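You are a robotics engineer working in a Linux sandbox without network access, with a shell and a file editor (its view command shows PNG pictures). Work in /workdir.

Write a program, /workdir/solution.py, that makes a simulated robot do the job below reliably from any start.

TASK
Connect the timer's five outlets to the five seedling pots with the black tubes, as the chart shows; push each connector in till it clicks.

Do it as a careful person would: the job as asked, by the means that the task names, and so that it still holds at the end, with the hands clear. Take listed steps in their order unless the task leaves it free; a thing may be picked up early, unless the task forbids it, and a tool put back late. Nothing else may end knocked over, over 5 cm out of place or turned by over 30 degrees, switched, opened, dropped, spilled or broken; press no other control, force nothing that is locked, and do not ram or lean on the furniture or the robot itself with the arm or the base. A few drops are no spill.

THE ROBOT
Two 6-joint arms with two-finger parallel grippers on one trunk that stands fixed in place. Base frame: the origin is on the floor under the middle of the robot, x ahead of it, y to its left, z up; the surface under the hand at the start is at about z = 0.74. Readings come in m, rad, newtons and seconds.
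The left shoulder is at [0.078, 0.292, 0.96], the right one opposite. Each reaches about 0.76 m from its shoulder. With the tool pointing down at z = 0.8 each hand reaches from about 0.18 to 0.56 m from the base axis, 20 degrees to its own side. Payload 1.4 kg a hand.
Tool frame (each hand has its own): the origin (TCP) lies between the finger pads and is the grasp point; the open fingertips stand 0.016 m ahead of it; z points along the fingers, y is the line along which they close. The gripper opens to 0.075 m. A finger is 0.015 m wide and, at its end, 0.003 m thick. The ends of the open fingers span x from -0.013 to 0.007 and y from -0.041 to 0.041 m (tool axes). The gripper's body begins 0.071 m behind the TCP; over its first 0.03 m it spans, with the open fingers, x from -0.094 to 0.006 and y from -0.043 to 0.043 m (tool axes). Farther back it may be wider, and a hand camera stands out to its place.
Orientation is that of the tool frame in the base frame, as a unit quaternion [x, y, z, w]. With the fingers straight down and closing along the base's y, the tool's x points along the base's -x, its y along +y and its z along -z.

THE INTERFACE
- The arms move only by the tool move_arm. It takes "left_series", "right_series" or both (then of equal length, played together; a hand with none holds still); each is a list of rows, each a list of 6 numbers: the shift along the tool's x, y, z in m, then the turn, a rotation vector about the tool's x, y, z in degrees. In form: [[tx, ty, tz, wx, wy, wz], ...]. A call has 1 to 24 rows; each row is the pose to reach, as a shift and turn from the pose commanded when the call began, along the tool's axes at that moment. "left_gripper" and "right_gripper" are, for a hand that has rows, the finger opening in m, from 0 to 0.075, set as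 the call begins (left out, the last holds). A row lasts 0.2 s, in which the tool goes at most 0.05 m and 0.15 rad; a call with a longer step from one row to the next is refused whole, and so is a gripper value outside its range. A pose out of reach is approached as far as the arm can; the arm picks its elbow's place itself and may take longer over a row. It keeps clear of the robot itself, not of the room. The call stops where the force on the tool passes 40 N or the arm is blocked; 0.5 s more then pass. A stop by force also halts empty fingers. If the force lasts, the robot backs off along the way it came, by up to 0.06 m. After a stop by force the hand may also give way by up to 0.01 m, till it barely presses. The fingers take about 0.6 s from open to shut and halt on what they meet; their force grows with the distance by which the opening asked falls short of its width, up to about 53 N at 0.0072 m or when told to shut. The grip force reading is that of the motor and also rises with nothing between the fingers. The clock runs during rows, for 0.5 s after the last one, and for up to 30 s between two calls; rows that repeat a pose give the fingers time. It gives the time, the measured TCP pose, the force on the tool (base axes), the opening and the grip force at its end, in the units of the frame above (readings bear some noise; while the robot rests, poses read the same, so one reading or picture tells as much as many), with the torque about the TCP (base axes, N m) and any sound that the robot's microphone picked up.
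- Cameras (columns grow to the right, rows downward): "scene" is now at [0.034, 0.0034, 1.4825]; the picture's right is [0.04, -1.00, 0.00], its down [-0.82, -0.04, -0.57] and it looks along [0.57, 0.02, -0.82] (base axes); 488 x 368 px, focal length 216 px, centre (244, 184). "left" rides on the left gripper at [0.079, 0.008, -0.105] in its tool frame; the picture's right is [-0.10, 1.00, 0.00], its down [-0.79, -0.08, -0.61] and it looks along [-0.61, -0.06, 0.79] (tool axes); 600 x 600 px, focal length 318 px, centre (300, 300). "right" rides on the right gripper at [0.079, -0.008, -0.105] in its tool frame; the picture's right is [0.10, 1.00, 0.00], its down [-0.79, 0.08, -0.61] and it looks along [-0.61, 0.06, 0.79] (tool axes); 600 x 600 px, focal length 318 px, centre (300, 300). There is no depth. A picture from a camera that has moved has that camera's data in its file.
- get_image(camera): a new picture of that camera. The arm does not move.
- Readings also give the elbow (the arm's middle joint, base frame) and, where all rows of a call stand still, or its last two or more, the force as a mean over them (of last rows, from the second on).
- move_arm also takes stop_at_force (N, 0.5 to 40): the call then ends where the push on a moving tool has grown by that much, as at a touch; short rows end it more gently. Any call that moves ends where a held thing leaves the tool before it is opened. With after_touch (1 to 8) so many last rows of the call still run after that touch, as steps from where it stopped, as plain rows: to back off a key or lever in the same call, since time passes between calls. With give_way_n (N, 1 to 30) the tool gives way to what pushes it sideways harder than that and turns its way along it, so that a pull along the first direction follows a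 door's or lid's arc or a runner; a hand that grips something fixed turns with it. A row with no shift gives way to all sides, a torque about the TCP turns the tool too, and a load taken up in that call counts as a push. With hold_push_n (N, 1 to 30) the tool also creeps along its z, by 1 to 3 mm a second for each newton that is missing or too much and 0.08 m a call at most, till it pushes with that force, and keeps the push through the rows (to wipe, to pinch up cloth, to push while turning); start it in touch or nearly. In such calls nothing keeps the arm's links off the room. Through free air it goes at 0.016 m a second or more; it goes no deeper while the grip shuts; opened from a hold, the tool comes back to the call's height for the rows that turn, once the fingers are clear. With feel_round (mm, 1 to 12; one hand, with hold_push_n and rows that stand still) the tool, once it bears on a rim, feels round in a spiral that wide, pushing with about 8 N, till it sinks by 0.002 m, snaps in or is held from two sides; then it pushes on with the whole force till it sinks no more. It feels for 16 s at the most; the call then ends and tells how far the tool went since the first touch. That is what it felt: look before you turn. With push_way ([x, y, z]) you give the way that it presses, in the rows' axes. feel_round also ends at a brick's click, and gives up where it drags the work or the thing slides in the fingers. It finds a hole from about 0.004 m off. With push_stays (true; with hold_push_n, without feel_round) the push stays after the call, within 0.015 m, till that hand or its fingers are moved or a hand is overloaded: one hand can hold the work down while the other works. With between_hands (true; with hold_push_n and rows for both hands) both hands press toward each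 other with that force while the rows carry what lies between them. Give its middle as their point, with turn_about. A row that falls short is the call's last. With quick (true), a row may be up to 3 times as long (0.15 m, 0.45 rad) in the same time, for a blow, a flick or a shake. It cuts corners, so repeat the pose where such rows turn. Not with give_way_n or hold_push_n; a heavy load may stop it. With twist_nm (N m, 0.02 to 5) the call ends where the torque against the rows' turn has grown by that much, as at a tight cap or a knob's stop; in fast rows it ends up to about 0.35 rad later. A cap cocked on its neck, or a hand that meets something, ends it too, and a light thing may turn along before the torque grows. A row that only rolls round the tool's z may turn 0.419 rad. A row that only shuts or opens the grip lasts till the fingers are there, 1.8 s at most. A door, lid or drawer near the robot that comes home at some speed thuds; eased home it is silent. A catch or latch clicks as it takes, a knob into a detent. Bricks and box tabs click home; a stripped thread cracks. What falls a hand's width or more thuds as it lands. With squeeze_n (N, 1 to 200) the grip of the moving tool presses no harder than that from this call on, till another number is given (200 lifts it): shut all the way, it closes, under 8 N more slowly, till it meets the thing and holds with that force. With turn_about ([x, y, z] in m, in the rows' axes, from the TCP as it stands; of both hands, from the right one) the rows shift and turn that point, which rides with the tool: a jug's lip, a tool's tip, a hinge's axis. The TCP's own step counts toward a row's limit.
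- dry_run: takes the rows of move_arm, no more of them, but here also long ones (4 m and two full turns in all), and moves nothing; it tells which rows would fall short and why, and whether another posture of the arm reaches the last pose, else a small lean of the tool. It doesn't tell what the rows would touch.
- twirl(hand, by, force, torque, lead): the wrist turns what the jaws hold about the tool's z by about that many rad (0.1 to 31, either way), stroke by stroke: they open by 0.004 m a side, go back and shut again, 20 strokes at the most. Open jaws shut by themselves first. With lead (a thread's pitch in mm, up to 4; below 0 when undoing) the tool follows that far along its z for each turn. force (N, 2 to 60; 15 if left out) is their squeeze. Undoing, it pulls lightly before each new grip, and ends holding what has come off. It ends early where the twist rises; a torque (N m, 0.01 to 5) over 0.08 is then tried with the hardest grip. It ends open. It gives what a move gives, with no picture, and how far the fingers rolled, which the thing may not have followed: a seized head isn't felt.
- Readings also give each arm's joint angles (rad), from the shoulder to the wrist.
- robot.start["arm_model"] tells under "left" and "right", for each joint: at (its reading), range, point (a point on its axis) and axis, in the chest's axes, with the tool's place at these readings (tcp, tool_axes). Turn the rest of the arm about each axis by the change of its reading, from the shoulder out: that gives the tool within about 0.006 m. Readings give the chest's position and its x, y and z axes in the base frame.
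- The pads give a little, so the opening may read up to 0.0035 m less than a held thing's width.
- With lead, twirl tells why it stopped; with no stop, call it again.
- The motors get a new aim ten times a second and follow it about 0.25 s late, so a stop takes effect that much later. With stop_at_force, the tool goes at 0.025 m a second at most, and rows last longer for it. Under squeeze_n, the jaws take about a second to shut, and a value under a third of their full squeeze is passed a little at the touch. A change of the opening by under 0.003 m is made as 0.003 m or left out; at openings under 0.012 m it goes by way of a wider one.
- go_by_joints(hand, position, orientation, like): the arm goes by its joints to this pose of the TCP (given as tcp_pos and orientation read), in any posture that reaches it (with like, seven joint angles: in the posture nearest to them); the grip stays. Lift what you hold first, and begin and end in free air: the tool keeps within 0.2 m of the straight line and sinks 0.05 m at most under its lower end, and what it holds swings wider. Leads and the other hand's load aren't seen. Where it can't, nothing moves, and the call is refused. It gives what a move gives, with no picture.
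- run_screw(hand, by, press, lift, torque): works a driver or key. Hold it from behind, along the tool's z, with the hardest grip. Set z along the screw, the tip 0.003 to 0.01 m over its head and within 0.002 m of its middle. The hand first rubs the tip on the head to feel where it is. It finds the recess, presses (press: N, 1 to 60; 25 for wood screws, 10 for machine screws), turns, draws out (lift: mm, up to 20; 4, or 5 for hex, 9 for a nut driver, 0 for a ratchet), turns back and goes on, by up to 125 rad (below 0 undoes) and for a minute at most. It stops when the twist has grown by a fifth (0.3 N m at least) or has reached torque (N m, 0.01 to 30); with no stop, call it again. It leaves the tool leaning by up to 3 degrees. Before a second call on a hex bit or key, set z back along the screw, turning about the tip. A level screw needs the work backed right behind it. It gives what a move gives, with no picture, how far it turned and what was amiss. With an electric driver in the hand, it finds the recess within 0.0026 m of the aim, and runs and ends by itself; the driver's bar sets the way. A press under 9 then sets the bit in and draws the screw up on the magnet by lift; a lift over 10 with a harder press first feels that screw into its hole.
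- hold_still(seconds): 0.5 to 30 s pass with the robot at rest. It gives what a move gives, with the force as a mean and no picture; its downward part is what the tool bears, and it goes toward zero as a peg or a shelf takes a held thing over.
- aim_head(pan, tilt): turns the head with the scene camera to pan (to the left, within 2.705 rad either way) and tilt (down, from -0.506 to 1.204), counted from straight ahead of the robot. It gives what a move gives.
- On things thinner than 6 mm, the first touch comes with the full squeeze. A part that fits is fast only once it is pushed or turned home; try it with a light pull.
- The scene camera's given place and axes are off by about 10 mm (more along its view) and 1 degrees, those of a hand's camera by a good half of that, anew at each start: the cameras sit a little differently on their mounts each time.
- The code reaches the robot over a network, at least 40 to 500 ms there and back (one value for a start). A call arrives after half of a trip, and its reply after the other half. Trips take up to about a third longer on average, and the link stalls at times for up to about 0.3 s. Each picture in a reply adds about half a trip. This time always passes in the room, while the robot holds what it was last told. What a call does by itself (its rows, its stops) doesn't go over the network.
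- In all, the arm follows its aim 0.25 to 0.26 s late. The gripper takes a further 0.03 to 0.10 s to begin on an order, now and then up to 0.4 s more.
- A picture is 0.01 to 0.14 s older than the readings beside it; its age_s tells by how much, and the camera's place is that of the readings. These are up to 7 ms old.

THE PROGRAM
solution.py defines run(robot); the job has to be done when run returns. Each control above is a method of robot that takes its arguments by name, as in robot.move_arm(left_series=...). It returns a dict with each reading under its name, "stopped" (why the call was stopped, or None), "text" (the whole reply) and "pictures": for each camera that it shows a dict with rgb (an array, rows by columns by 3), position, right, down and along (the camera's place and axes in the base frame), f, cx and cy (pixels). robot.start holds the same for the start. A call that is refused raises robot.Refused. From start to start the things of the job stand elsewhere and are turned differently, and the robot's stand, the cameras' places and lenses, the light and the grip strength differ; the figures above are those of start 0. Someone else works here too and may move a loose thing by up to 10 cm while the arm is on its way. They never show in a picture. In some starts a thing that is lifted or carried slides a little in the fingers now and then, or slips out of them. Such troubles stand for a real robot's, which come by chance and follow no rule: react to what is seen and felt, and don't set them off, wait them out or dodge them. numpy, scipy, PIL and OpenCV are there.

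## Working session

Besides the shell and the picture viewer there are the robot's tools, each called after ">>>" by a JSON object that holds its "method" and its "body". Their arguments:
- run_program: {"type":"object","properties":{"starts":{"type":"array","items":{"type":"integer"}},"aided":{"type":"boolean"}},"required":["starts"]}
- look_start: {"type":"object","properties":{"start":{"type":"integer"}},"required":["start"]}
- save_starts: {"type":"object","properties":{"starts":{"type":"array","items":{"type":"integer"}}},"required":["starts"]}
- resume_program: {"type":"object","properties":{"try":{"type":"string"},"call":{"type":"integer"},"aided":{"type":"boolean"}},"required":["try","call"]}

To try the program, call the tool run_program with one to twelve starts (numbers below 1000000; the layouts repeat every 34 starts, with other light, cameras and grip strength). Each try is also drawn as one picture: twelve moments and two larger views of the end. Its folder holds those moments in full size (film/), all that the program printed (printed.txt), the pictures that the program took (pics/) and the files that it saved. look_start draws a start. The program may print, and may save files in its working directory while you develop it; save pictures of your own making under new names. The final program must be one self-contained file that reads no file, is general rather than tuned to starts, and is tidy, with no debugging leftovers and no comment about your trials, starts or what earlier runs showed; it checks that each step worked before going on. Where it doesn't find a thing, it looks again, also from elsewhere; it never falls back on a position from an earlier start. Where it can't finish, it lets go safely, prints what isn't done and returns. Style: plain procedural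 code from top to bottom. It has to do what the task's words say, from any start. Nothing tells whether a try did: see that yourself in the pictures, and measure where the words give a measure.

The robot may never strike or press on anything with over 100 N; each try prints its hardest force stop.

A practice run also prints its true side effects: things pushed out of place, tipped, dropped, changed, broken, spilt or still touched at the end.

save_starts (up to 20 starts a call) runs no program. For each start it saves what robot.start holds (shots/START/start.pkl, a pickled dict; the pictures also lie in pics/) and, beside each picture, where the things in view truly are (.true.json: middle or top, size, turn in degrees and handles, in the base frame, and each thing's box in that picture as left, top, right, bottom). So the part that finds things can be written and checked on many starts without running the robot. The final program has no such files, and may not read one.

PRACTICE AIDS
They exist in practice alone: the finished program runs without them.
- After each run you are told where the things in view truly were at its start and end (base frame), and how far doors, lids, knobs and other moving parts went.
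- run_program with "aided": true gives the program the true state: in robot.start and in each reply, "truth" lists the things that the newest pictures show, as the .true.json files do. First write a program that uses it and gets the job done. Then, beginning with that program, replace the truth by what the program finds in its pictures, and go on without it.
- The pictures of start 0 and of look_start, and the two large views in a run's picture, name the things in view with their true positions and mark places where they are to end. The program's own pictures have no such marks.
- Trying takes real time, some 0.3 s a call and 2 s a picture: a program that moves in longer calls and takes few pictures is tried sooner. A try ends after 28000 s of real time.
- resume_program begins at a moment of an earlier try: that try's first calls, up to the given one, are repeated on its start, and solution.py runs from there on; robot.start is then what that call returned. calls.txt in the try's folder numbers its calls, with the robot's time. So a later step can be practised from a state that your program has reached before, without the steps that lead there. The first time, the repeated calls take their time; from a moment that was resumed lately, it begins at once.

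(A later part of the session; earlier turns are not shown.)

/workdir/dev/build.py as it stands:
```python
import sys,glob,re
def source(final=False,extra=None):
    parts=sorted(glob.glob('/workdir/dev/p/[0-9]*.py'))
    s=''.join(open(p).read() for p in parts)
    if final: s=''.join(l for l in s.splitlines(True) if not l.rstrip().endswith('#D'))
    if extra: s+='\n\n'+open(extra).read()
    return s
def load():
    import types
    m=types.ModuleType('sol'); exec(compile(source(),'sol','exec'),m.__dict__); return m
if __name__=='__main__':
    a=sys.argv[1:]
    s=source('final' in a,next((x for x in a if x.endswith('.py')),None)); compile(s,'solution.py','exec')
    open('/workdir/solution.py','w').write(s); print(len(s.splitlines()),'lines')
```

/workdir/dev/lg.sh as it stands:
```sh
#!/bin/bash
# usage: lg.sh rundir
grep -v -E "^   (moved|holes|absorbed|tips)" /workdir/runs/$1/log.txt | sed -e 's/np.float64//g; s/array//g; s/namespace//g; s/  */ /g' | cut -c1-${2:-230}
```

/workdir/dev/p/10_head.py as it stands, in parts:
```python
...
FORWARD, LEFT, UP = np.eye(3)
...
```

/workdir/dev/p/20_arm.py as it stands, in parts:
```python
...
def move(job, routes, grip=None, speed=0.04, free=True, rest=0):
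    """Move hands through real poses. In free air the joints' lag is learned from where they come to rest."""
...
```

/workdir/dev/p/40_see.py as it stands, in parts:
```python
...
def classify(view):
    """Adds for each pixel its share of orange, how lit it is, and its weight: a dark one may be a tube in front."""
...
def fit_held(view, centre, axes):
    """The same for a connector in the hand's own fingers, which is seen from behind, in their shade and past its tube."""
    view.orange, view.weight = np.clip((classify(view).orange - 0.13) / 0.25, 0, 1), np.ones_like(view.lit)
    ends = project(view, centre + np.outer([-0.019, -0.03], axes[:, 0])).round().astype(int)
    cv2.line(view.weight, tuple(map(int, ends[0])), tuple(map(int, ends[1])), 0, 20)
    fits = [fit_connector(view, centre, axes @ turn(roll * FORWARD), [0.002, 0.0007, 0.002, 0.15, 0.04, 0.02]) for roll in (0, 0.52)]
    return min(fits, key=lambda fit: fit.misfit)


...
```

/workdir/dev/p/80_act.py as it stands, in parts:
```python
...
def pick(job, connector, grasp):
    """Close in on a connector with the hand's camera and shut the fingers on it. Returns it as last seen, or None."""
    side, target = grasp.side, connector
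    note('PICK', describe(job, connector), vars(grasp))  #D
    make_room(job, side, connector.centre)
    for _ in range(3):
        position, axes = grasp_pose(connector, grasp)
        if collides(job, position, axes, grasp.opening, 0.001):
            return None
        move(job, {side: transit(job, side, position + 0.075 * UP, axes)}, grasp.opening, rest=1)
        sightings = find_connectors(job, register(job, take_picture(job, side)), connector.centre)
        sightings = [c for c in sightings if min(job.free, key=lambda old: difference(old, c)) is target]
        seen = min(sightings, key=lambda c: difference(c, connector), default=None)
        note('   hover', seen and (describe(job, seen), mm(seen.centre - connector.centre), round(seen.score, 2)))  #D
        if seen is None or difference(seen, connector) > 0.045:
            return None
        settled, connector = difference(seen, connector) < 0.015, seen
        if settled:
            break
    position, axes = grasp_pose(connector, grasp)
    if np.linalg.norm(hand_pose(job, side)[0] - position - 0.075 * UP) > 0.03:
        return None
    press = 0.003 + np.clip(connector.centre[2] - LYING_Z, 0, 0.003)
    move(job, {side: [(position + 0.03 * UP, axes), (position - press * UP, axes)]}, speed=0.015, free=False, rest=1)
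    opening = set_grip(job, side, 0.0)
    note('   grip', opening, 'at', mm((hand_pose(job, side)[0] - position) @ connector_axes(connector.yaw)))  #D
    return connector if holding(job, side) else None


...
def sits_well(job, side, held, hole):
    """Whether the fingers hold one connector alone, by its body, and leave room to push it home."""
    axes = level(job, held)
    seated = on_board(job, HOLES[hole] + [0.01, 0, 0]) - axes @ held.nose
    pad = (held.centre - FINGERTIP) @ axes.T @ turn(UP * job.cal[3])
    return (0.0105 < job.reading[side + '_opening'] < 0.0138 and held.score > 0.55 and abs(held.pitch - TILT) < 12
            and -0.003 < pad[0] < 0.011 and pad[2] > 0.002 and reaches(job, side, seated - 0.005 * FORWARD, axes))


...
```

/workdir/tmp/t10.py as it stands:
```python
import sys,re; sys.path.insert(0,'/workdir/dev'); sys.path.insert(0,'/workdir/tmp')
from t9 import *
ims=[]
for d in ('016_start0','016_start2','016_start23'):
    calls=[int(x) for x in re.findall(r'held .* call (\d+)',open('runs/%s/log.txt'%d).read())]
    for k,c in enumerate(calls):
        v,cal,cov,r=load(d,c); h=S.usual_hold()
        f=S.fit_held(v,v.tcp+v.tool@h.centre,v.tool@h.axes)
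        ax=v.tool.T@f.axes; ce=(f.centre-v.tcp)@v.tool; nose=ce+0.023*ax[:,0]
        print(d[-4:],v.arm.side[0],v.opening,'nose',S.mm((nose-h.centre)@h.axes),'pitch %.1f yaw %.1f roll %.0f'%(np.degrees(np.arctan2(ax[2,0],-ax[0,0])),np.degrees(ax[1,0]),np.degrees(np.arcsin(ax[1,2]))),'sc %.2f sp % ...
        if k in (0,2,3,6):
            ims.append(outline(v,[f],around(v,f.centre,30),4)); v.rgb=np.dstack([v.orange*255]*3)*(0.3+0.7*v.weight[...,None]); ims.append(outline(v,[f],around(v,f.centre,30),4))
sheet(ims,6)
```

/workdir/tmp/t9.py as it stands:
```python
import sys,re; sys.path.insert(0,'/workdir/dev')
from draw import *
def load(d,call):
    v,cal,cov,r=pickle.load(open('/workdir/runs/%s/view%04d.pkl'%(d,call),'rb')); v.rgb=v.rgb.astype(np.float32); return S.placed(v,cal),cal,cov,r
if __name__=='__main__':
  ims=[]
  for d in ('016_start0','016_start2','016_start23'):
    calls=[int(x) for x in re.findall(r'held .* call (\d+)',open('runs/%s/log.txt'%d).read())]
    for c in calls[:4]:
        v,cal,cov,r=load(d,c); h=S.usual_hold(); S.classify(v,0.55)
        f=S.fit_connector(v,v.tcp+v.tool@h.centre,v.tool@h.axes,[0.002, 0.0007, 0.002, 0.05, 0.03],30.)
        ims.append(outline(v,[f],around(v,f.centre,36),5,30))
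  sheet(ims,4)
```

View /workdir/tmp/a.png

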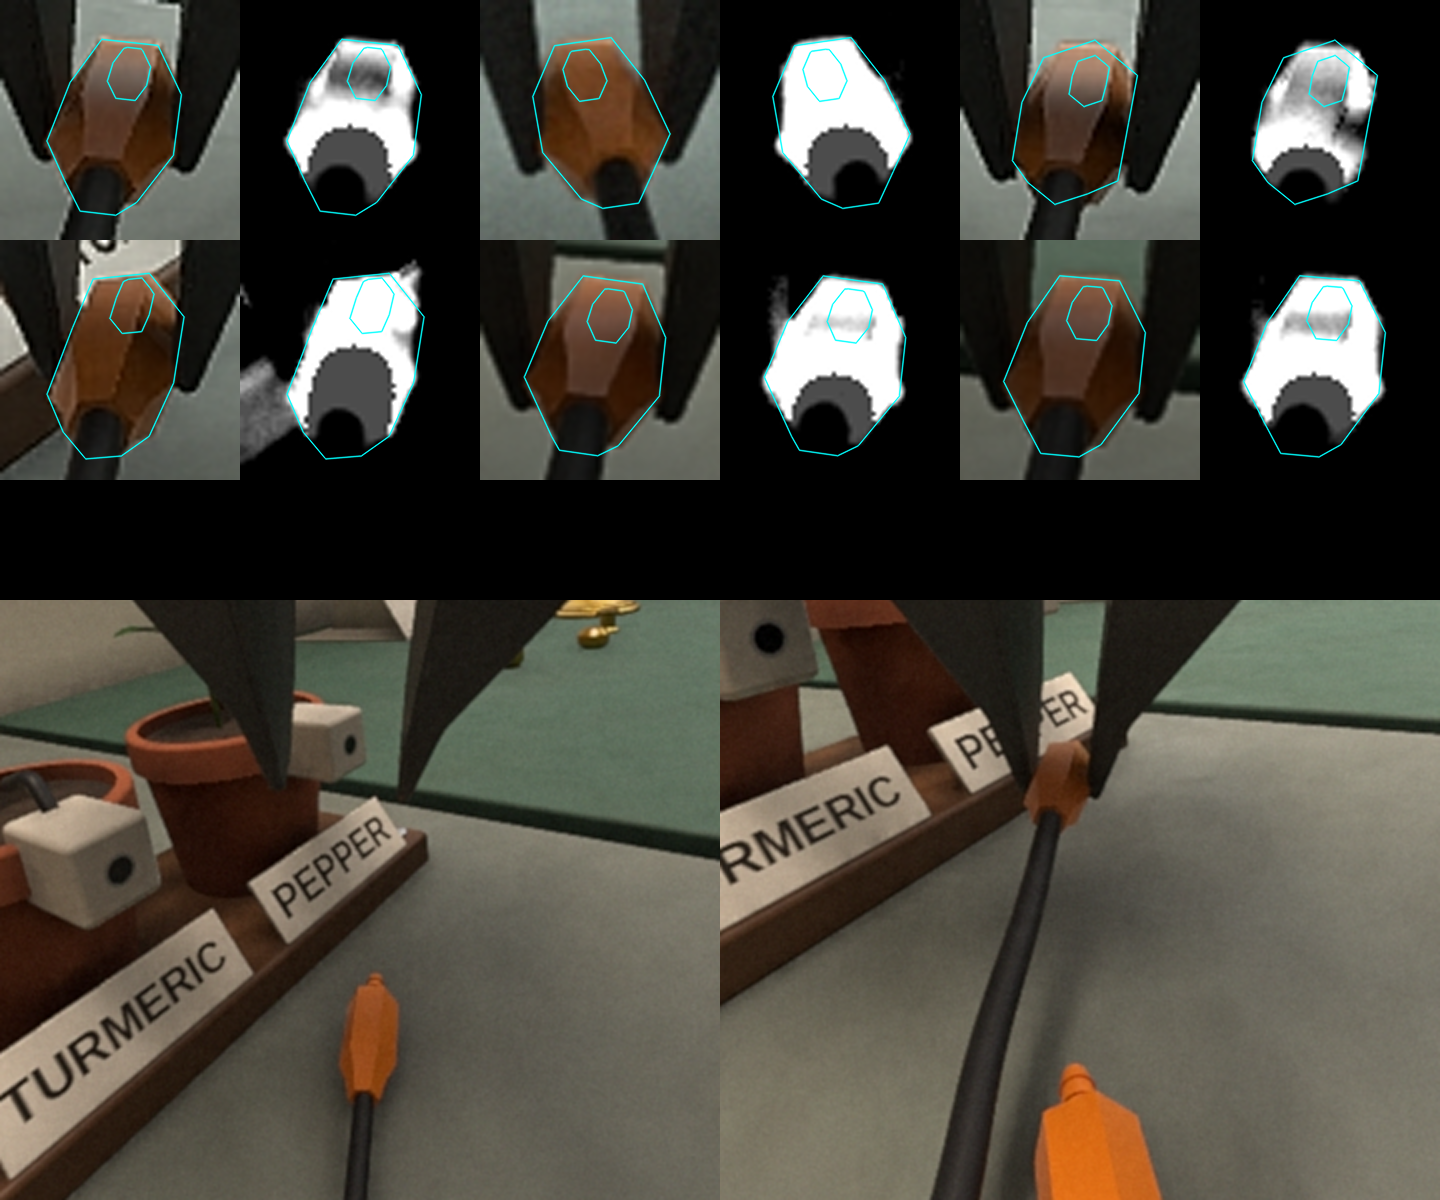

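```bash
cd /workdir; python3 - <<'E'
def sub(p,a,b):
    s=open(p).read(); assert a in s,(p,a); open(p,'w').write(s.replace(a,b))
E='/workdir/dev/p/40_see.py'
sub(E,"""    view.orange, view.weight = np.clip((classify(view).orange - 0.13) / 0.25, 0, 1), np.ones_like(view.lit)
""","""    tint = cv2.GaussianBlur(view.rgb @ ([1, 0, -1] / view.arm.gray), (0, 0), 0.5)
    view.orange = np.clip(2.5 * tint / np.clip(cv2.dilate(tint, np.ones((5, 5))), 0.3, 0.6) - 0.6, 0, 1)
    view.weight = np.ones_like(tint)
""")
A='/workdir/dev/p/80_act.py'
sub(A,"""    move(job, {side: [(position + 0.03 * UP, axes), (position - press * UP, axes)]}, speed=0.015, free=False, rest=1)
""","""    steps = [(position + height * UP, axes) for height in (0.035, 0.012, 0.007, 0.003, 0.0, -press)]
    move(job, {side: steps}, speed=0.015, free=False, rest=1)
""")
sub(A,"held.score > 0.55","held.score > 0.35")
E
python3 tmp/t10.py | awk 'NR%3==1'; python3 dev/build.py
```

```text
art0 r 0.0126 nose [22.6  0.9 -1.3] pitch 35.1 yaw -0.1 roll -3 sc 0.59 sp 0.01
art0 r 0.0126 nose [25.8  0.6 -0.9] pitch 37.5 yaw -0.2 roll -35 sc 0.64 sp 0.01
art0 r 0.012 nose [20.7  0.6 -2.4] pitch 33.8 yaw -0.9 roll 13 sc 0.48 sp 0.15
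art0 l 0.0126 nose [22.3 -1.2 -1. ] pitch 35.2 yaw -0.2 roll 1 sc 0.55 sp 0.02
art2 r 0.0125 nose [23.4  1.  -0.4] pitch 35.3 yaw -0.2 roll -3 sc 0.65 sp 0.03
art2 r 0.0125 nose [23.4  1.1 -0.2] pitch 34.8 yaw 0.5 roll -2 sc 0.66 sp 0.01
art2 l 0.0122 nose [18.5 -0.1 -1.3] pitch 33.1 yaw 1.6 roll -8 sc 0.49 sp 0.14
art2 l 0.0125 nose [10.9 -0.2 19. ] pitch 17.0 yaw -0.2 roll 29 sc 0.68 sp 0.19
rt23 r 0.0124 nose [20.   0.4 -0.6] pitch 34.5 yaw 0.4 roll -5 sc 0.61 sp 0.02
rt23 l 0.0124 nose [23.7 -1.4 -0.5] pitch 35.3 yaw -0.9 roll -3 sc 0.61 sp 0.01
rt23 r 0.0124 nose [21.1  0.7 -0.2] pitch 34.7 yaw 0.4 roll 2 sc 0.62 sp 0.02
rt23 r 0.012 nose [18.4  0.6 10.1] pitch 21.0 yaw 0.7 roll 20 sc 0.55 sp 0.13
989 lines
```

>>> {"method": "run_program", "body": {"starts": [0,2,23], "aided": true}}

```text
start 0: the program ran to its end; ended at 1080 s after 705 calls; force stops 2, the hardest at 40 N; side effects: none; picture: runs/017_start0/film.png
truly, at the start (base frame, m): drip tube middle [0.294, 0.009, 0.743]; tube connector middle [0.294, 0.263, 0.746], turned 0.0 degrees; tube connector middle [0.295, -0.245, 0.746], turned -180.0 degrees; drip tube middle [0.336, 0.051, 0.743]; tube connector middle [0.34, 0.305, 0.746], turned -1.0 degrees; tube connector middle [0.332, -0.203, 0.746], turned 179.0 degrees; drip tube middle [0.381, 0.158, 0.744]; tube connector middle [0.384, 0.411, 0.746], turned 2.0 degrees; tube connector middle [0.379, -0.095, 0.746], turned -177.0 degrees; drip tube middle [0.391, 0.062, 0.743]; tube connector middle [0.355, 0.313, 0.746], turned 10.0 degrees; tube connector middle [0.408, -0.191, 0.746], turned -177.0 degrees; drip tube middle [0.462, 0.083, 0.743]; tube connector middle [0.445, 0.336, 0.746], turned 4.0 degrees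; tube connector middle [0.48, -0.171, 0.746], turned -176.0 degrees
truly, at the end (base frame, m): drip tube middle [0.285, 0.007, 0.743]; tube connector middle [0.312, 0.257, 0.746], turned -15.0 degrees; tube connector middle [0.295, -0.246, 0.746], turned -179.0 degrees; drip tube middle [0.314, 0.085, 0.744]; tube connector middle [0.419, 0.29, 0.747], turned -45.0 degrees; tube connector middle [0.33, -0.158, 0.746], turned -165.0 degrees; drip tube middle [0.371, 0.054, 0.769]; tube connector middle [0.491, 0.162, 0.776], turned 92.0 degrees; tube connector middle [0.492, -0.074, 0.808], turned 86.0 degrees; drip tube middle [0.383, 0.143, 0.767]; tube connector middle [0.491, 0.255, 0.808], turned -87.0 degrees; tube connector middle [0.492, 0.054, 0.776], turned -89.0 degrees; drip tube middle [0.33, 0.142, 0.748]; tube connector middle [0.34, 0.298, 0.747], turned 86.0 degrees; tube connector middle [0.482, -0.046, 0.747], turned -130.0 degrees; brown sampler box lid flap middle [0.445, 0.613, 0.741], turned to 0.0 degrees (shut 90.0, open 0.0)
truly, parts that move: brown sampler box lid flap turns from 90 (shut) to 0 (open) degrees: 0 at the start, 0 to 0 on the way, 0 at the end; brown sampler box right lid wing turns from 90 (shut) to 0 (open) degrees: 0 at the start, 0 to 0 on the way, 0 at the end; brown sampler box lid turns from 90 (shut) to 0 (open) degrees: 0 at the start, 0 to 0 on the way, 0 at the end; brown sampler box left lid wing turns from 90 (shut) to 0 (open) degrees: 0 at the start, 0 to 0 on the way, 0 at the end; brown sampler box right back ear turns from 90 (shut) to 0 (open) degrees: 0 at the start, 0 to 0 on the way, 0 at the end
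All five lines are connected.

start 2: the program ran to its end; ended at 292 s after 215 calls; force stops 0; side effects: none; picture: runs/017_start2/film.png
truly, at the start (base frame, m): drip tube middle [0.231, -0.133, 0.743]; tube connector middle [0.24, 0.121, 0.746], turned -2.0 degrees; tube connector middle [0.221, -0.386, 0.746], turned 178.0 degrees; drip tube middle [0.287, 0.022, 0.744]; tube connector middle [0.301, 0.274, 0.746], turned 6.0 degrees; tube connector middle [0.275, -0.229, 0.746], turned -174.0 degrees; drip tube middle [0.29, -0.051, 0.743]; tube connector middle [0.28, 0.203, 0.746], turned 0.0 degrees; tube connector middle [0.303, -0.304, 0.746], turned -177.0 degrees; drip tube middle [0.351, -0.069, 0.743]; tube connector middle [0.343, 0.185, 0.746], turned 2.0 degrees; tube connector middle [0.359, -0.323, 0.746], turned -178.0 degrees; drip tube middle [0.43, -0.029, 0.743]; tube connector middle [0.432, 0.225, 0.746], turned -1.0 degrees; tube connector middle [0.428, -0.283, 0.746], turned 179.0 degrees; brown sampler box lid flap middle [0.395, 0.463, 0.741], turned to 0.0 degrees (shut 90.0, open 0.0)
truly, at the end (base frame, m): drip tube middle [0.231, -0.133, 0.743]; tube connector middle [0.24, 0.121, 0.746], turned -2.0 degrees; tube connector middle [0.221, -0.386, 0.746], turned 178.0 degrees; drip tube middle [0.283, 0.023, 0.744]; tube connector middle [0.302, 0.275, 0.746], turned 3.0 degrees; tube connector middle [0.27, -0.229, 0.746], turned -174.0 degrees; drip tube middle [0.288, -0.051, 0.743]; tube connector middle [0.28, 0.203, 0.746], turned 0.0 degrees; tube connector middle [0.303, -0.304, 0.746], turned -177.0 degrees; drip tube middle [0.324, -0.022, 0.771]; tube connector middle [0.442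, 0.105, 0.808], turned -90.0 degrees; tube connector middle [0.441, -0.096, 0.776], turned -89.0 degrees; drip tube middle [0.353, -0.069, 0.757]; tube connector middle [0.441, 0.012, 0.777], turned -91.0 degrees; tube connector middle [0.446, -0.267, 0.746], turned -152.0 degrees; brown sampler box right lid wing middle [0.299, 0.561, 0.741], turned to 0.0 degrees (shut 90.0, open 0.0)
truly, parts that move: brown sampler box lid flap turns from 90 (shut) to 0 (open) degrees: 0 at the start, 0 to 0 on the way, 0 at the end; brown sampler box right lid wing turns from 90 (shut) to 0 (open) degrees: 0 at the start, 0 to 0 on the way, 0 at the end; brown sampler box lid turns from 90 (shut) to 0 (open) degrees: 0 at the start, 0 to 0 on the way, 0 at the end; brown sampler box right back ear turns from 90 (shut) to 0 (open) degrees: 0 at the start, 0 to 0 on the way, 0 at the end; brown sampler box back wall turns from 90 (shut) to 0 (open) degrees: -0 at the start, -0 to -0 on the way, -0 at the end
Not done: the second end of the tube of outlet 1 could not be plugged in

start 23: the program ran to its end; ended at 1090 s after 597 calls; force stops 0; side effects: none; picture: runs/017_start23/film.png
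truly, at the start (base frame, m): drip tube middle [0.345, 0.04, 0.743]; tube connector middle [0.327, 0.293, 0.746], turned 2.0 degrees; tube connector middle [0.354, -0.213, 0.746], turned 177.0 degrees; drip tube middle [0.313, -0.079, 0.744]; tube connector middle [0.4, 0.143, 0.747], turned -41.0 degrees; tube connector middle [0.346, -0.319, 0.746], turned -159.0 degrees; drip tube middle [0.369, -0.102, 0.743]; tube connector middle [0.365, 0.153, 0.746], turned 1.0 degrees; tube connector middle [0.373, -0.356, 0.746], turned -179.0 degrees; drip tube middle [0.428, -0.14, 0.743]; tube connector middle [0.43, 0.114, 0.746], turned 0.0 degrees; tube connector middle [0.426, -0.394, 0.746], turned 180.0 degrees; drip tube middle [0.458, -0.066, 0.743]; tube connector middle [0.464, 0.188, 0.746], turned -1.0 degrees; tube connector middle [0.452, -0.32, 0.746], turned 179.0 degrees
truly, at the end (base frame, m): drip tube middle [0.345, 0.04, 0.743]; tube connector middle [0.327, 0.293, 0.746], turned 2.0 degrees; tube connector middle [0.354, -0.213, 0.746], turned 177.0 degrees; drip tube middle [0.287, -0.063, 0.744]; tube connector middle [0.397, 0.136, 0.747], turned -55.0 degrees; tube connector middle [0.328, -0.294, 0.746], turned -151.0 degrees; drip tube middle [0.369, -0.101, 0.743]; tube connector middle [0.365, 0.153, 0.746], turned 0.0 degrees; tube connector middle [0.373, -0.356, 0.746], turned -179.0 degrees; drip tube middle [0.326, 0.112, 0.749]; tube connector middle [0.465, 0.129, 0.746], turned -45.0 degrees; tube connector middle [0.393, 0.257, 0.747], turned -45.0 degrees; drip tube middle [0.368, 0.049, 0.768]; tube connector middle [0.492, 0.154, 0.807], turned -91.0 degrees; tube connector middle [0.492, -0.046, 0.776], turned -88.0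 degrees; brown sampler box right lid wing middle [0.349, 0.611, 0.741], turned to 0.0 degrees (shut 90.0, open 0.0)
truly, parts that move: brown sampler box right lid wing turns from 90 (shut) to 0 (open) degrees: 0 at the start, 0 to 0 on the way, 0 at the end; brown sampler box lid flap turns from 90 (shut) to 0 (open) degrees: 0 at the start, 0 to 0 on the way, 0 at the end; brown sampler box lid turns from 90 (shut) to 0 (open) degrees: 0 at the start, 0 to 0 on the way, 0 at the end; brown sampler box right back ear turns from 90 (shut) to 0 (open) degrees: 0 at the start, 0 to 0 on the way, 0 at the end; brown sampler box left lid wing turns from 90 (shut) to 0 (open) degrees: 0 at the start, 0 to 0 on the way, 0 at the end; brown sampler box back wall turns from 90 (shut) to 0 (open) degrees: -0 at the start, -0 to -0 on the way, -0 at the end
solution.py:458: RuntimeWarning: divide by zero encountered in divide
  rgb = view.rgb / view.arm.gray
solution.py:458: RuntimeWarning: invalid value encountered in divide
  rgb = view.rgb / view.arm.gray
solution.py:459: RuntimeWarning: invalid value encountered in subtract
  orange = (rgb[..., 0] - rgb[..., 2]) / 1.24
Not done: the second end of the tube of outlet 1 could not be plugged in
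```

```bash
cd /workdir; dev/lg.sh 017_start0 300 | head -120
```

```text
board score 0.6466743 0.53 0.07999999999999996
SURVEY 10 plugged set() ['(-166 214 3 y90 c0.25)', '(-122 320 1 y92 c0.09)', '(-150 222 1 y101 c0.11)', '(-125 -185 0 y-87 c0.06)', '(-96 -280 0 y-85 c0.05)', '(-211 172 -0 y91 c0.07)', '(-172 -293 -0 y-89 c0.10)', '(-60 245 1 y96 c0.08)', '(-209 -335 -1 y-88 c0.05)', '(-24 -261 0 y-85 c0.05)']
PICK (-96 -280 0 y-85 c0.05) {'side': 'right', 'twist': 15, 'tilt': 36.0, 'lean': 0, 'opening': 0.028999999999999998, 'cost': (0.2)}
 hover ('(-95 -281 -1 y-85 c0.10)', ([ 1.4, -0.6, -1.6]), (0.54))
 grip 0.0126 at [0.9 1.5 0.4]
 held [-0. 0.9 13.7] tilt 35.6 yaw -0.3 score 0.61 spill 0.01 call 34
 tug [('(-143 182 1 y97 c0.20)', (0.503))] 5
INSERT right 3
 held [ 0.1 0. 15. ] tilt 36.6 yaw -1.2 score 0.6 spill 0.01 call 43
 poke [0. 0. 0.] aim [0. 0. 0.] nose [3.9 2.2 0.1]
 poke [0. 0. 0.] aim [ 0. -1.5 -0.1] nose [ 2.6 -2.5 1.4]
 poke [0. 0. 0.] aim [ 0. 0.2 -1. ] nose [ 1.6 -1. -1.5]
 push 4 [ 7.9 -3.7 -1.1] depth 6.6 [-7.0, -4.0, 0.4] 0.0126
 push 8 [11.1 -5. -1.2] depth 8.4 [-8.9, -1.6, 2.9] 0.0126
 push 12 [13.6 -5.5 -0. ] depth 9.7 [-10.8, 0.8, 2.5] 0.0126
 push 15 [14.5 -6.8 -0.4] depth 9.5 [-16.4, -1.7, 3.6] 0.0126
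 call 53 t 86.5 ['heard: snap']
 push 18 [19.4 -7.4 -0.2] depth 13.5 [-20.6, -4.5, 4.8] snap 0.0126
SURVEY 9 plugged {3} ['(-165 215 0 y91 c0.07)', '(-121 322 1 y91 c0.08)', '(-127 -183 1 y-83 c0.07)', '(-211 173 0 y91 c0.07)', '(-173 -293 -0 y-89 c0.09)', '(-210 -335 -0 y-88 c0.05)', '(-60 246 0 y96 c0.08)', '(-24 -261 0 y-84 c0.08)', '(-146 170 0 y101 c0.18)']
 follow [((0.0), '(-146 170 0 y101 c0.18)'), ((5.1), '(-165 215 0 y91 c0.07)'), ((6.2), '(-211 173 0 y91 c0.07)')]
PICK (-146 170 0 y101 c0.18) {'side': 'left', 'twist': -15, 'tilt': 36.0, 'lean': 0, 'opening': 0.028999999999999998, 'cost': (0.2)}
 hover ('(-146 170 0 y99 c0.48)', ([ 0.1, -0.2, 0.2]), (0.74))
 grip 0.0109 at [-0.2 2. 1.3]
 held [-0.4 -0.2 14.1] tilt 35.6 yaw -0.9 score 0.45 spill 0.08 call 65
INSERT left 6
 held [-0.1 -0.5 14.7] tilt 34.5 yaw -2.3 score 0.51 spill 0.1 call 71
 poke [0. 0. 0.] aim [0. 0. 0.] nose [-3. 0.6 1.6]
 poke [0. 0. 0.] aim [ 0. -0.4 -1.1] nose [-3.1 0.7 -3.6]
 poke [0. 0. 0.] aim [ 0. -0.9 1.4] nose [-3.2 -0.5 -0.5]
 push 4 [-1.9 -0.3 -1.8] depth -3.3 [-8.8, -0.2, 0.4] 0.0109
 push 8 [-1.1 0.4 -2.1] depth -3.7 [-11.5, -0.3, 1.7] 0.0109
 push 12 [ 0. 0.7 -1.6] depth -4.0 [-14.3, -0.6, 3.3] 0.0109
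 held [-0.1 -0.5 14.7] tilt 34.5 yaw -2.3 score 0.55 spill 0.07 call 82
 poke [0. 0. 0.] aim [ 0. -0.6 1.7] nose [-2.5 1.3 1.6]
 poke [0. 0. 0.] aim [ 0. -1.5 0.6] nose [-3.1 -0.4 -2.2]
 poke [0. 0. 0.] aim [ 0. -1.2 2.2] nose [-2.3 1.3 1.3]
 push 4 [1.3 1.8 2.3] depth 0.0 [-7.4, -0.9, 2.4] 0.0109
 push 8 [4. 1.8 2.9] depth 1.3 [-8.4, -1.3, 2.3] 0.0109
 push 12 [5.5 2.4 3.3] depth 1.6 [-14.8, 0.4, 0.8] 0.0109
 held [ 0.3 -0.4 14.7] tilt 34.3 yaw -2.7 score 0.52 spill 0.07 call 93
 poke [ 0. 0. -1.6] aim [ 0. -2.1 1.3] nose [-3.4 -0.8 -3.4]
 poke [ 0. 0. -1.6] aim [ 0. -1.5 2.5] nose [-3.4 -0.4 -1.2]
 push 4 [-2.2 0.1 -4.8] depth -3.5 [-7.7, -1.1, 0.0] 0.0109
 push 8 [-1.1 0.3 -4.5] depth -3.8 [-12.1, -0.1, 1.5] 0.0109
 push 12 [-0. 0.6 -4.2] depth -4.0 [-17.4, 0.7, 2.1] 0.0109
 held [ 0.3 -0.4 14.7] tilt 34.3 yaw -2.7 score 0.56 spill 0.11 call 102
 poke [0. 0. 1.6] aim [ 0. -1.2 2.2] nose [-2.9 1. 0.9]
 poke [0. 0. 1.6] aim [ 0. -2. 2.7] nose [-3.4 -1. 2.3]
 poke [0. 0. 1.6] aim [ 0. -1.3 2.2] nose [-3.3 1. 1.2]
 push 4 [0. 1.6 1.7] depth -1.3 [-7.1, -0.1, 0.8] 0.0109
 push 8 [3.5 1.8 2.3] depth 0.9 [-11.7, 0.7, 2.0] 0.0109
 push 12 [5.6 2.2 3. ] depth 1.6 [-17.2, 1.8, 3.4] 0.0109
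 held [ 0.4 -0.2 14.8] tilt 33.7 yaw -3.1 score 0.55 spill 0.09 call 113
 poke [0. 1.6 0. ] aim [ 0. -2. 2.5] nose [-3.1 0.8 -0.5]
 push 4 [-2. 1.3 0. ] depth -3.3 [-7.2, 0.8, 2.0] 0.0109
 push 8 [-1.1 1.7 0.3] depth -3.8 [-12.7, 0.6, 3.2] 0.0109
 push 12 [-0.2 2.2 1. ] depth -4.1 [-14.0, 0.1, 2.7] 0.0109
 held [-2.5 -0.8 15.5] tilt 33.1 yaw -3.3 score 0.64 spill 0.08 call 120
 poke [ 0. -1.6 0. ] aim [ 0. -1.4 2.8] nose [-0.5 -2.1 1.7]
 poke [ 0. -1.6 0. ] aim [ 0. -1. 1.6] nose [-0.5 -0.6 2.5]
 poke [ 0. -1.6 0. ] aim [ 0. -1.7 -0.1] nose [-0.6 -3.1 -2.5]
 push 4 [ 0.5 -2.7 -2.9] depth -0.8 [-8.3, -0.3, 1.5] 0.0109
 push 8 [ 1.6 -2.5 -3.6] depth -1.0 [-11.7, -0.6, 1.9] 0.0109
 push 12 [ 2.4 -2.1 -3. ] depth -1.6 [-13.9, 0.4, 2.1] 0.0109
 held [-1.9 -0.5 17.1] tilt 32.7 yaw -3.3 score 0.53 spill 0.05 call 131
 poke [ 0. 0. -3.] aim [ 0. -0.7 1.6] nose [-0.1 0.7 0.7]
 poke [ 0. 0. -3.] aim [ 0. -1.2 -1. ] nose [-0.2 1.1 -4.4]
 poke [ 0. 0. -3.] aim [ 0. -1.9 0. ] nose [ 0.2 1. -0.5]
 push 4 [ 1.4 1.8 -0.3] depth 0.0 [-9.4, -0.9, 3.3] 0.0109
 push 8 [2.4 2. 0.4] depth -0.2 [-12.6, -0.9, 5.0] 0.0109
 push 12 [8.1 2.2 2.1] depth 4.1 [-14.9, 1.4, 3.5] 0.0109
 push 15 [9.5 2.6 2.3] depth 4.6 [-18.5, -0.6, 5.9] 0.0109
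 call 141 t 213.2 ['heard: snap', 'stopped in row 3 (left hand): the arm was blocked; the commanded pose is now the measured one']
 push 18 [9.2 1.5 1. ] depth 3.2 [1.4, -1.3, -3.9] snap 0.0109
SURVEY 8 plugged {3, 6} ['(-168 213 1 y83 c0.07)', '(-210 173 -1 y91 c0.08)', '(-173 -293 0 y-89 c0.10)', '(-95 385 0 y98 c0.08)', '(-209 -335 -1 y-88 c0.05)', '(-60 246 -0 y95 c0.21)', '(-24 -261 -0 y-84 c0.05)', '(-158 -95 1 y-87 c0.24)']
PICK (-95 385 0 y98 c0.08) {'side': 'left', 'twist': 0, 'tilt': 36.0, 'lean': 0, 'opening': 0.026, 'cost': (-0.3)}
 hover ('(-97 391 -1 y100 c0.08)', ([-2. , 5.6, -1.7]), (0.66))
 grip 0.0126 at [ 0.4 -3.1 0.5]
 held [-1.6 0.2 1.6] tilt 16.1 yaw -2.1 score 0.77 spill 0.16 call 152
 lay down at (-80 450 -1 y100 c0.00)
SURVEY 8 plugged {3, 6} ['(-167 213 1 y84 c0.08)', '(-210 173 -0 y91 c0.06)', '(-210 -335 -0 y-88 c0.06)', '(-173 -293 -0 y-89 c0.11)', '(-59 246 0 y93 c0.28)', '(-67 419 -0 y89 c0.08)', '(-24 -261 -0 y-84 c0.07)', '(-159 -58 2 y-81 c0.18)']
PICK (-59 246 0 y93 c0.28) {'side': 'left', 'twist': 0, 'tilt': 36.0, 'lean': 0, 'opening': 0.026, 'cost': (-0.3)}
 hover ('(-57 249 -3 y94 c0.43)', ([ 2.3, 3.4, -3. ]), (0.54))
 grip 0.0126 at [ 3. -3.9 1.4]
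 held [ 1.4 -0.8 13.3] tilt 34.6 yaw -0.6 score 0.54 spill 0.01 call 164
 tug [('(-27 -214 -0 y-84 c0.08)', (0.505))] 4
INSERT left 0
 held [ 2.1 -0.3 13.1] tilt 32.9 yaw -1.0 score 0.65 spill 0.02 call 173
 poke [0. 0. 0.] aim [0. 0. 0.] nose [ 0.4 2.8 -3.1]
 poke [0. 0. 0.] aim [ 0. -2. 2.1] nose [0.7 2.6 0.4]
 poke [0. 0. 0.] aim [ 0. -3.8 1.9] nose [0.2 0.3 0.2]
 push 4 [ 1.5 1.1 -0.8] depth 0.2 [-4.7, 0.2, 0.6] 0.0126
 push 8 [ 2.6 2.1 -1.1] depth -0.0 [-12.3, 1.1, 1.6] 0.0126
 push 12 [ 3.7 2.5 -0.3] depth -0.3 [-15.6, 1.5, 0.8] 0.0126
 held [ 2.2 -1. 13. ] tilt 34.1 yaw -1.9 score 0.65 spill 0.02 call 184
 poke [0. 0. 0.] aim [ 0. -4. 1.8] nose [ 0.4 -0.2 -1.9]
 poke [0. 0. 0.] aim [ 0. -3.8 3.1] nose [ 0.1 -0.6 0.8]
 push 4 [ 1.4 0.1 -0.7] depth 0.1 [-8.9, 0.5, 1.8] 0.0126
 push 8 [ 2.6 0.8 -0. ] depth -0.0 [-11.7, 1.3, 1.6] 0.0126
 push 12 [3.4 1.5 0.3] depth -0.5 [-16.8, 0.9, 3.4] 0.0126
 held [ 2.2 -0.6 12.9] tilt 34.3 yaw -2.2 score 0.67 spill 0.02 call 193
 poke [ 0. 0. -1.6] aim [ 0. -3.5 2.5] nose [-0. -0.1 -2.8]
 poke [ 0. 0. -1.6] aim [ 0. -3.4 3.3] nose [ 0.3 -0.8 -1.8]
 push 4 [ 1.5 0.3 -2. ] depth 0.2 [-7.9, -0.2, 2.3] 0.0126
 push 8 [ 2.5 1.1 -1.5] depth -0.1 [-11.5, 0.4, 2.6] 0.0126
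 push 12 [ 3.6 1.9 -1. ] depth -0.4 [-16.9, 0.7, 4.6] 0.0126
 held [ 2.8 -0.5 12.2] tilt 32.7 yaw -1.8 score 0.66 spill 0.03 call 202
 poke [0. 0. 1.6] aim [ 0. -2.8 3.5] nose [-0.8 1.3 2.6]
 poke [0. 0. 1.6] aim [ 0. -3.7 2.8] nose [-0.7 -0.7 0.2]
 poke [0. 0. 1.6] aim [ 0. -3.2 3.7] nose [-0.5 2.1 0.8]
 push 4 [3.5 3.3 1.5] depth 2.2 [-7.8, 2.0, 2.6] 0.0126
 push 8 [5.9 3.7 2. ] depth 3.3 [-11.3, 2.4, 0.4] 0.0126
 push 12 [7. 4.3 2.4] depth 3.0 [-15.1, 1.3, 2.7] 0.0126
 push 15 [8.2 5. 2.9] depth 3.2 [-18.1, 0.9, 3.2] 0.0126
 call 212 t 327.3 ['stopped in row 3 (left hand): the arm was blocked; the commanded pose is now the measured one']
 push 18 [-2. 3.6 0.1] depth -7.9 [-0.5, 0.1, 0.4] 0.0126
 held [ 2.9 -0.4 12.8] tilt 33.8 yaw -2.2 score 0.66 spill 0.02 call 214
 poke [0. 1.6 0. ] aim [ 0. -4.7 4.3] nose [1.1 2.7 0.3]
 poke [0. 1.6 0. ] aim [ 0. -5.4 4. ] nose [-0.2 0.6 0.2]
 push 4 [ 1.1 1.1 -1.3] depth -0.2 [-11.1, 1.8, 2.5] 0.0126
```

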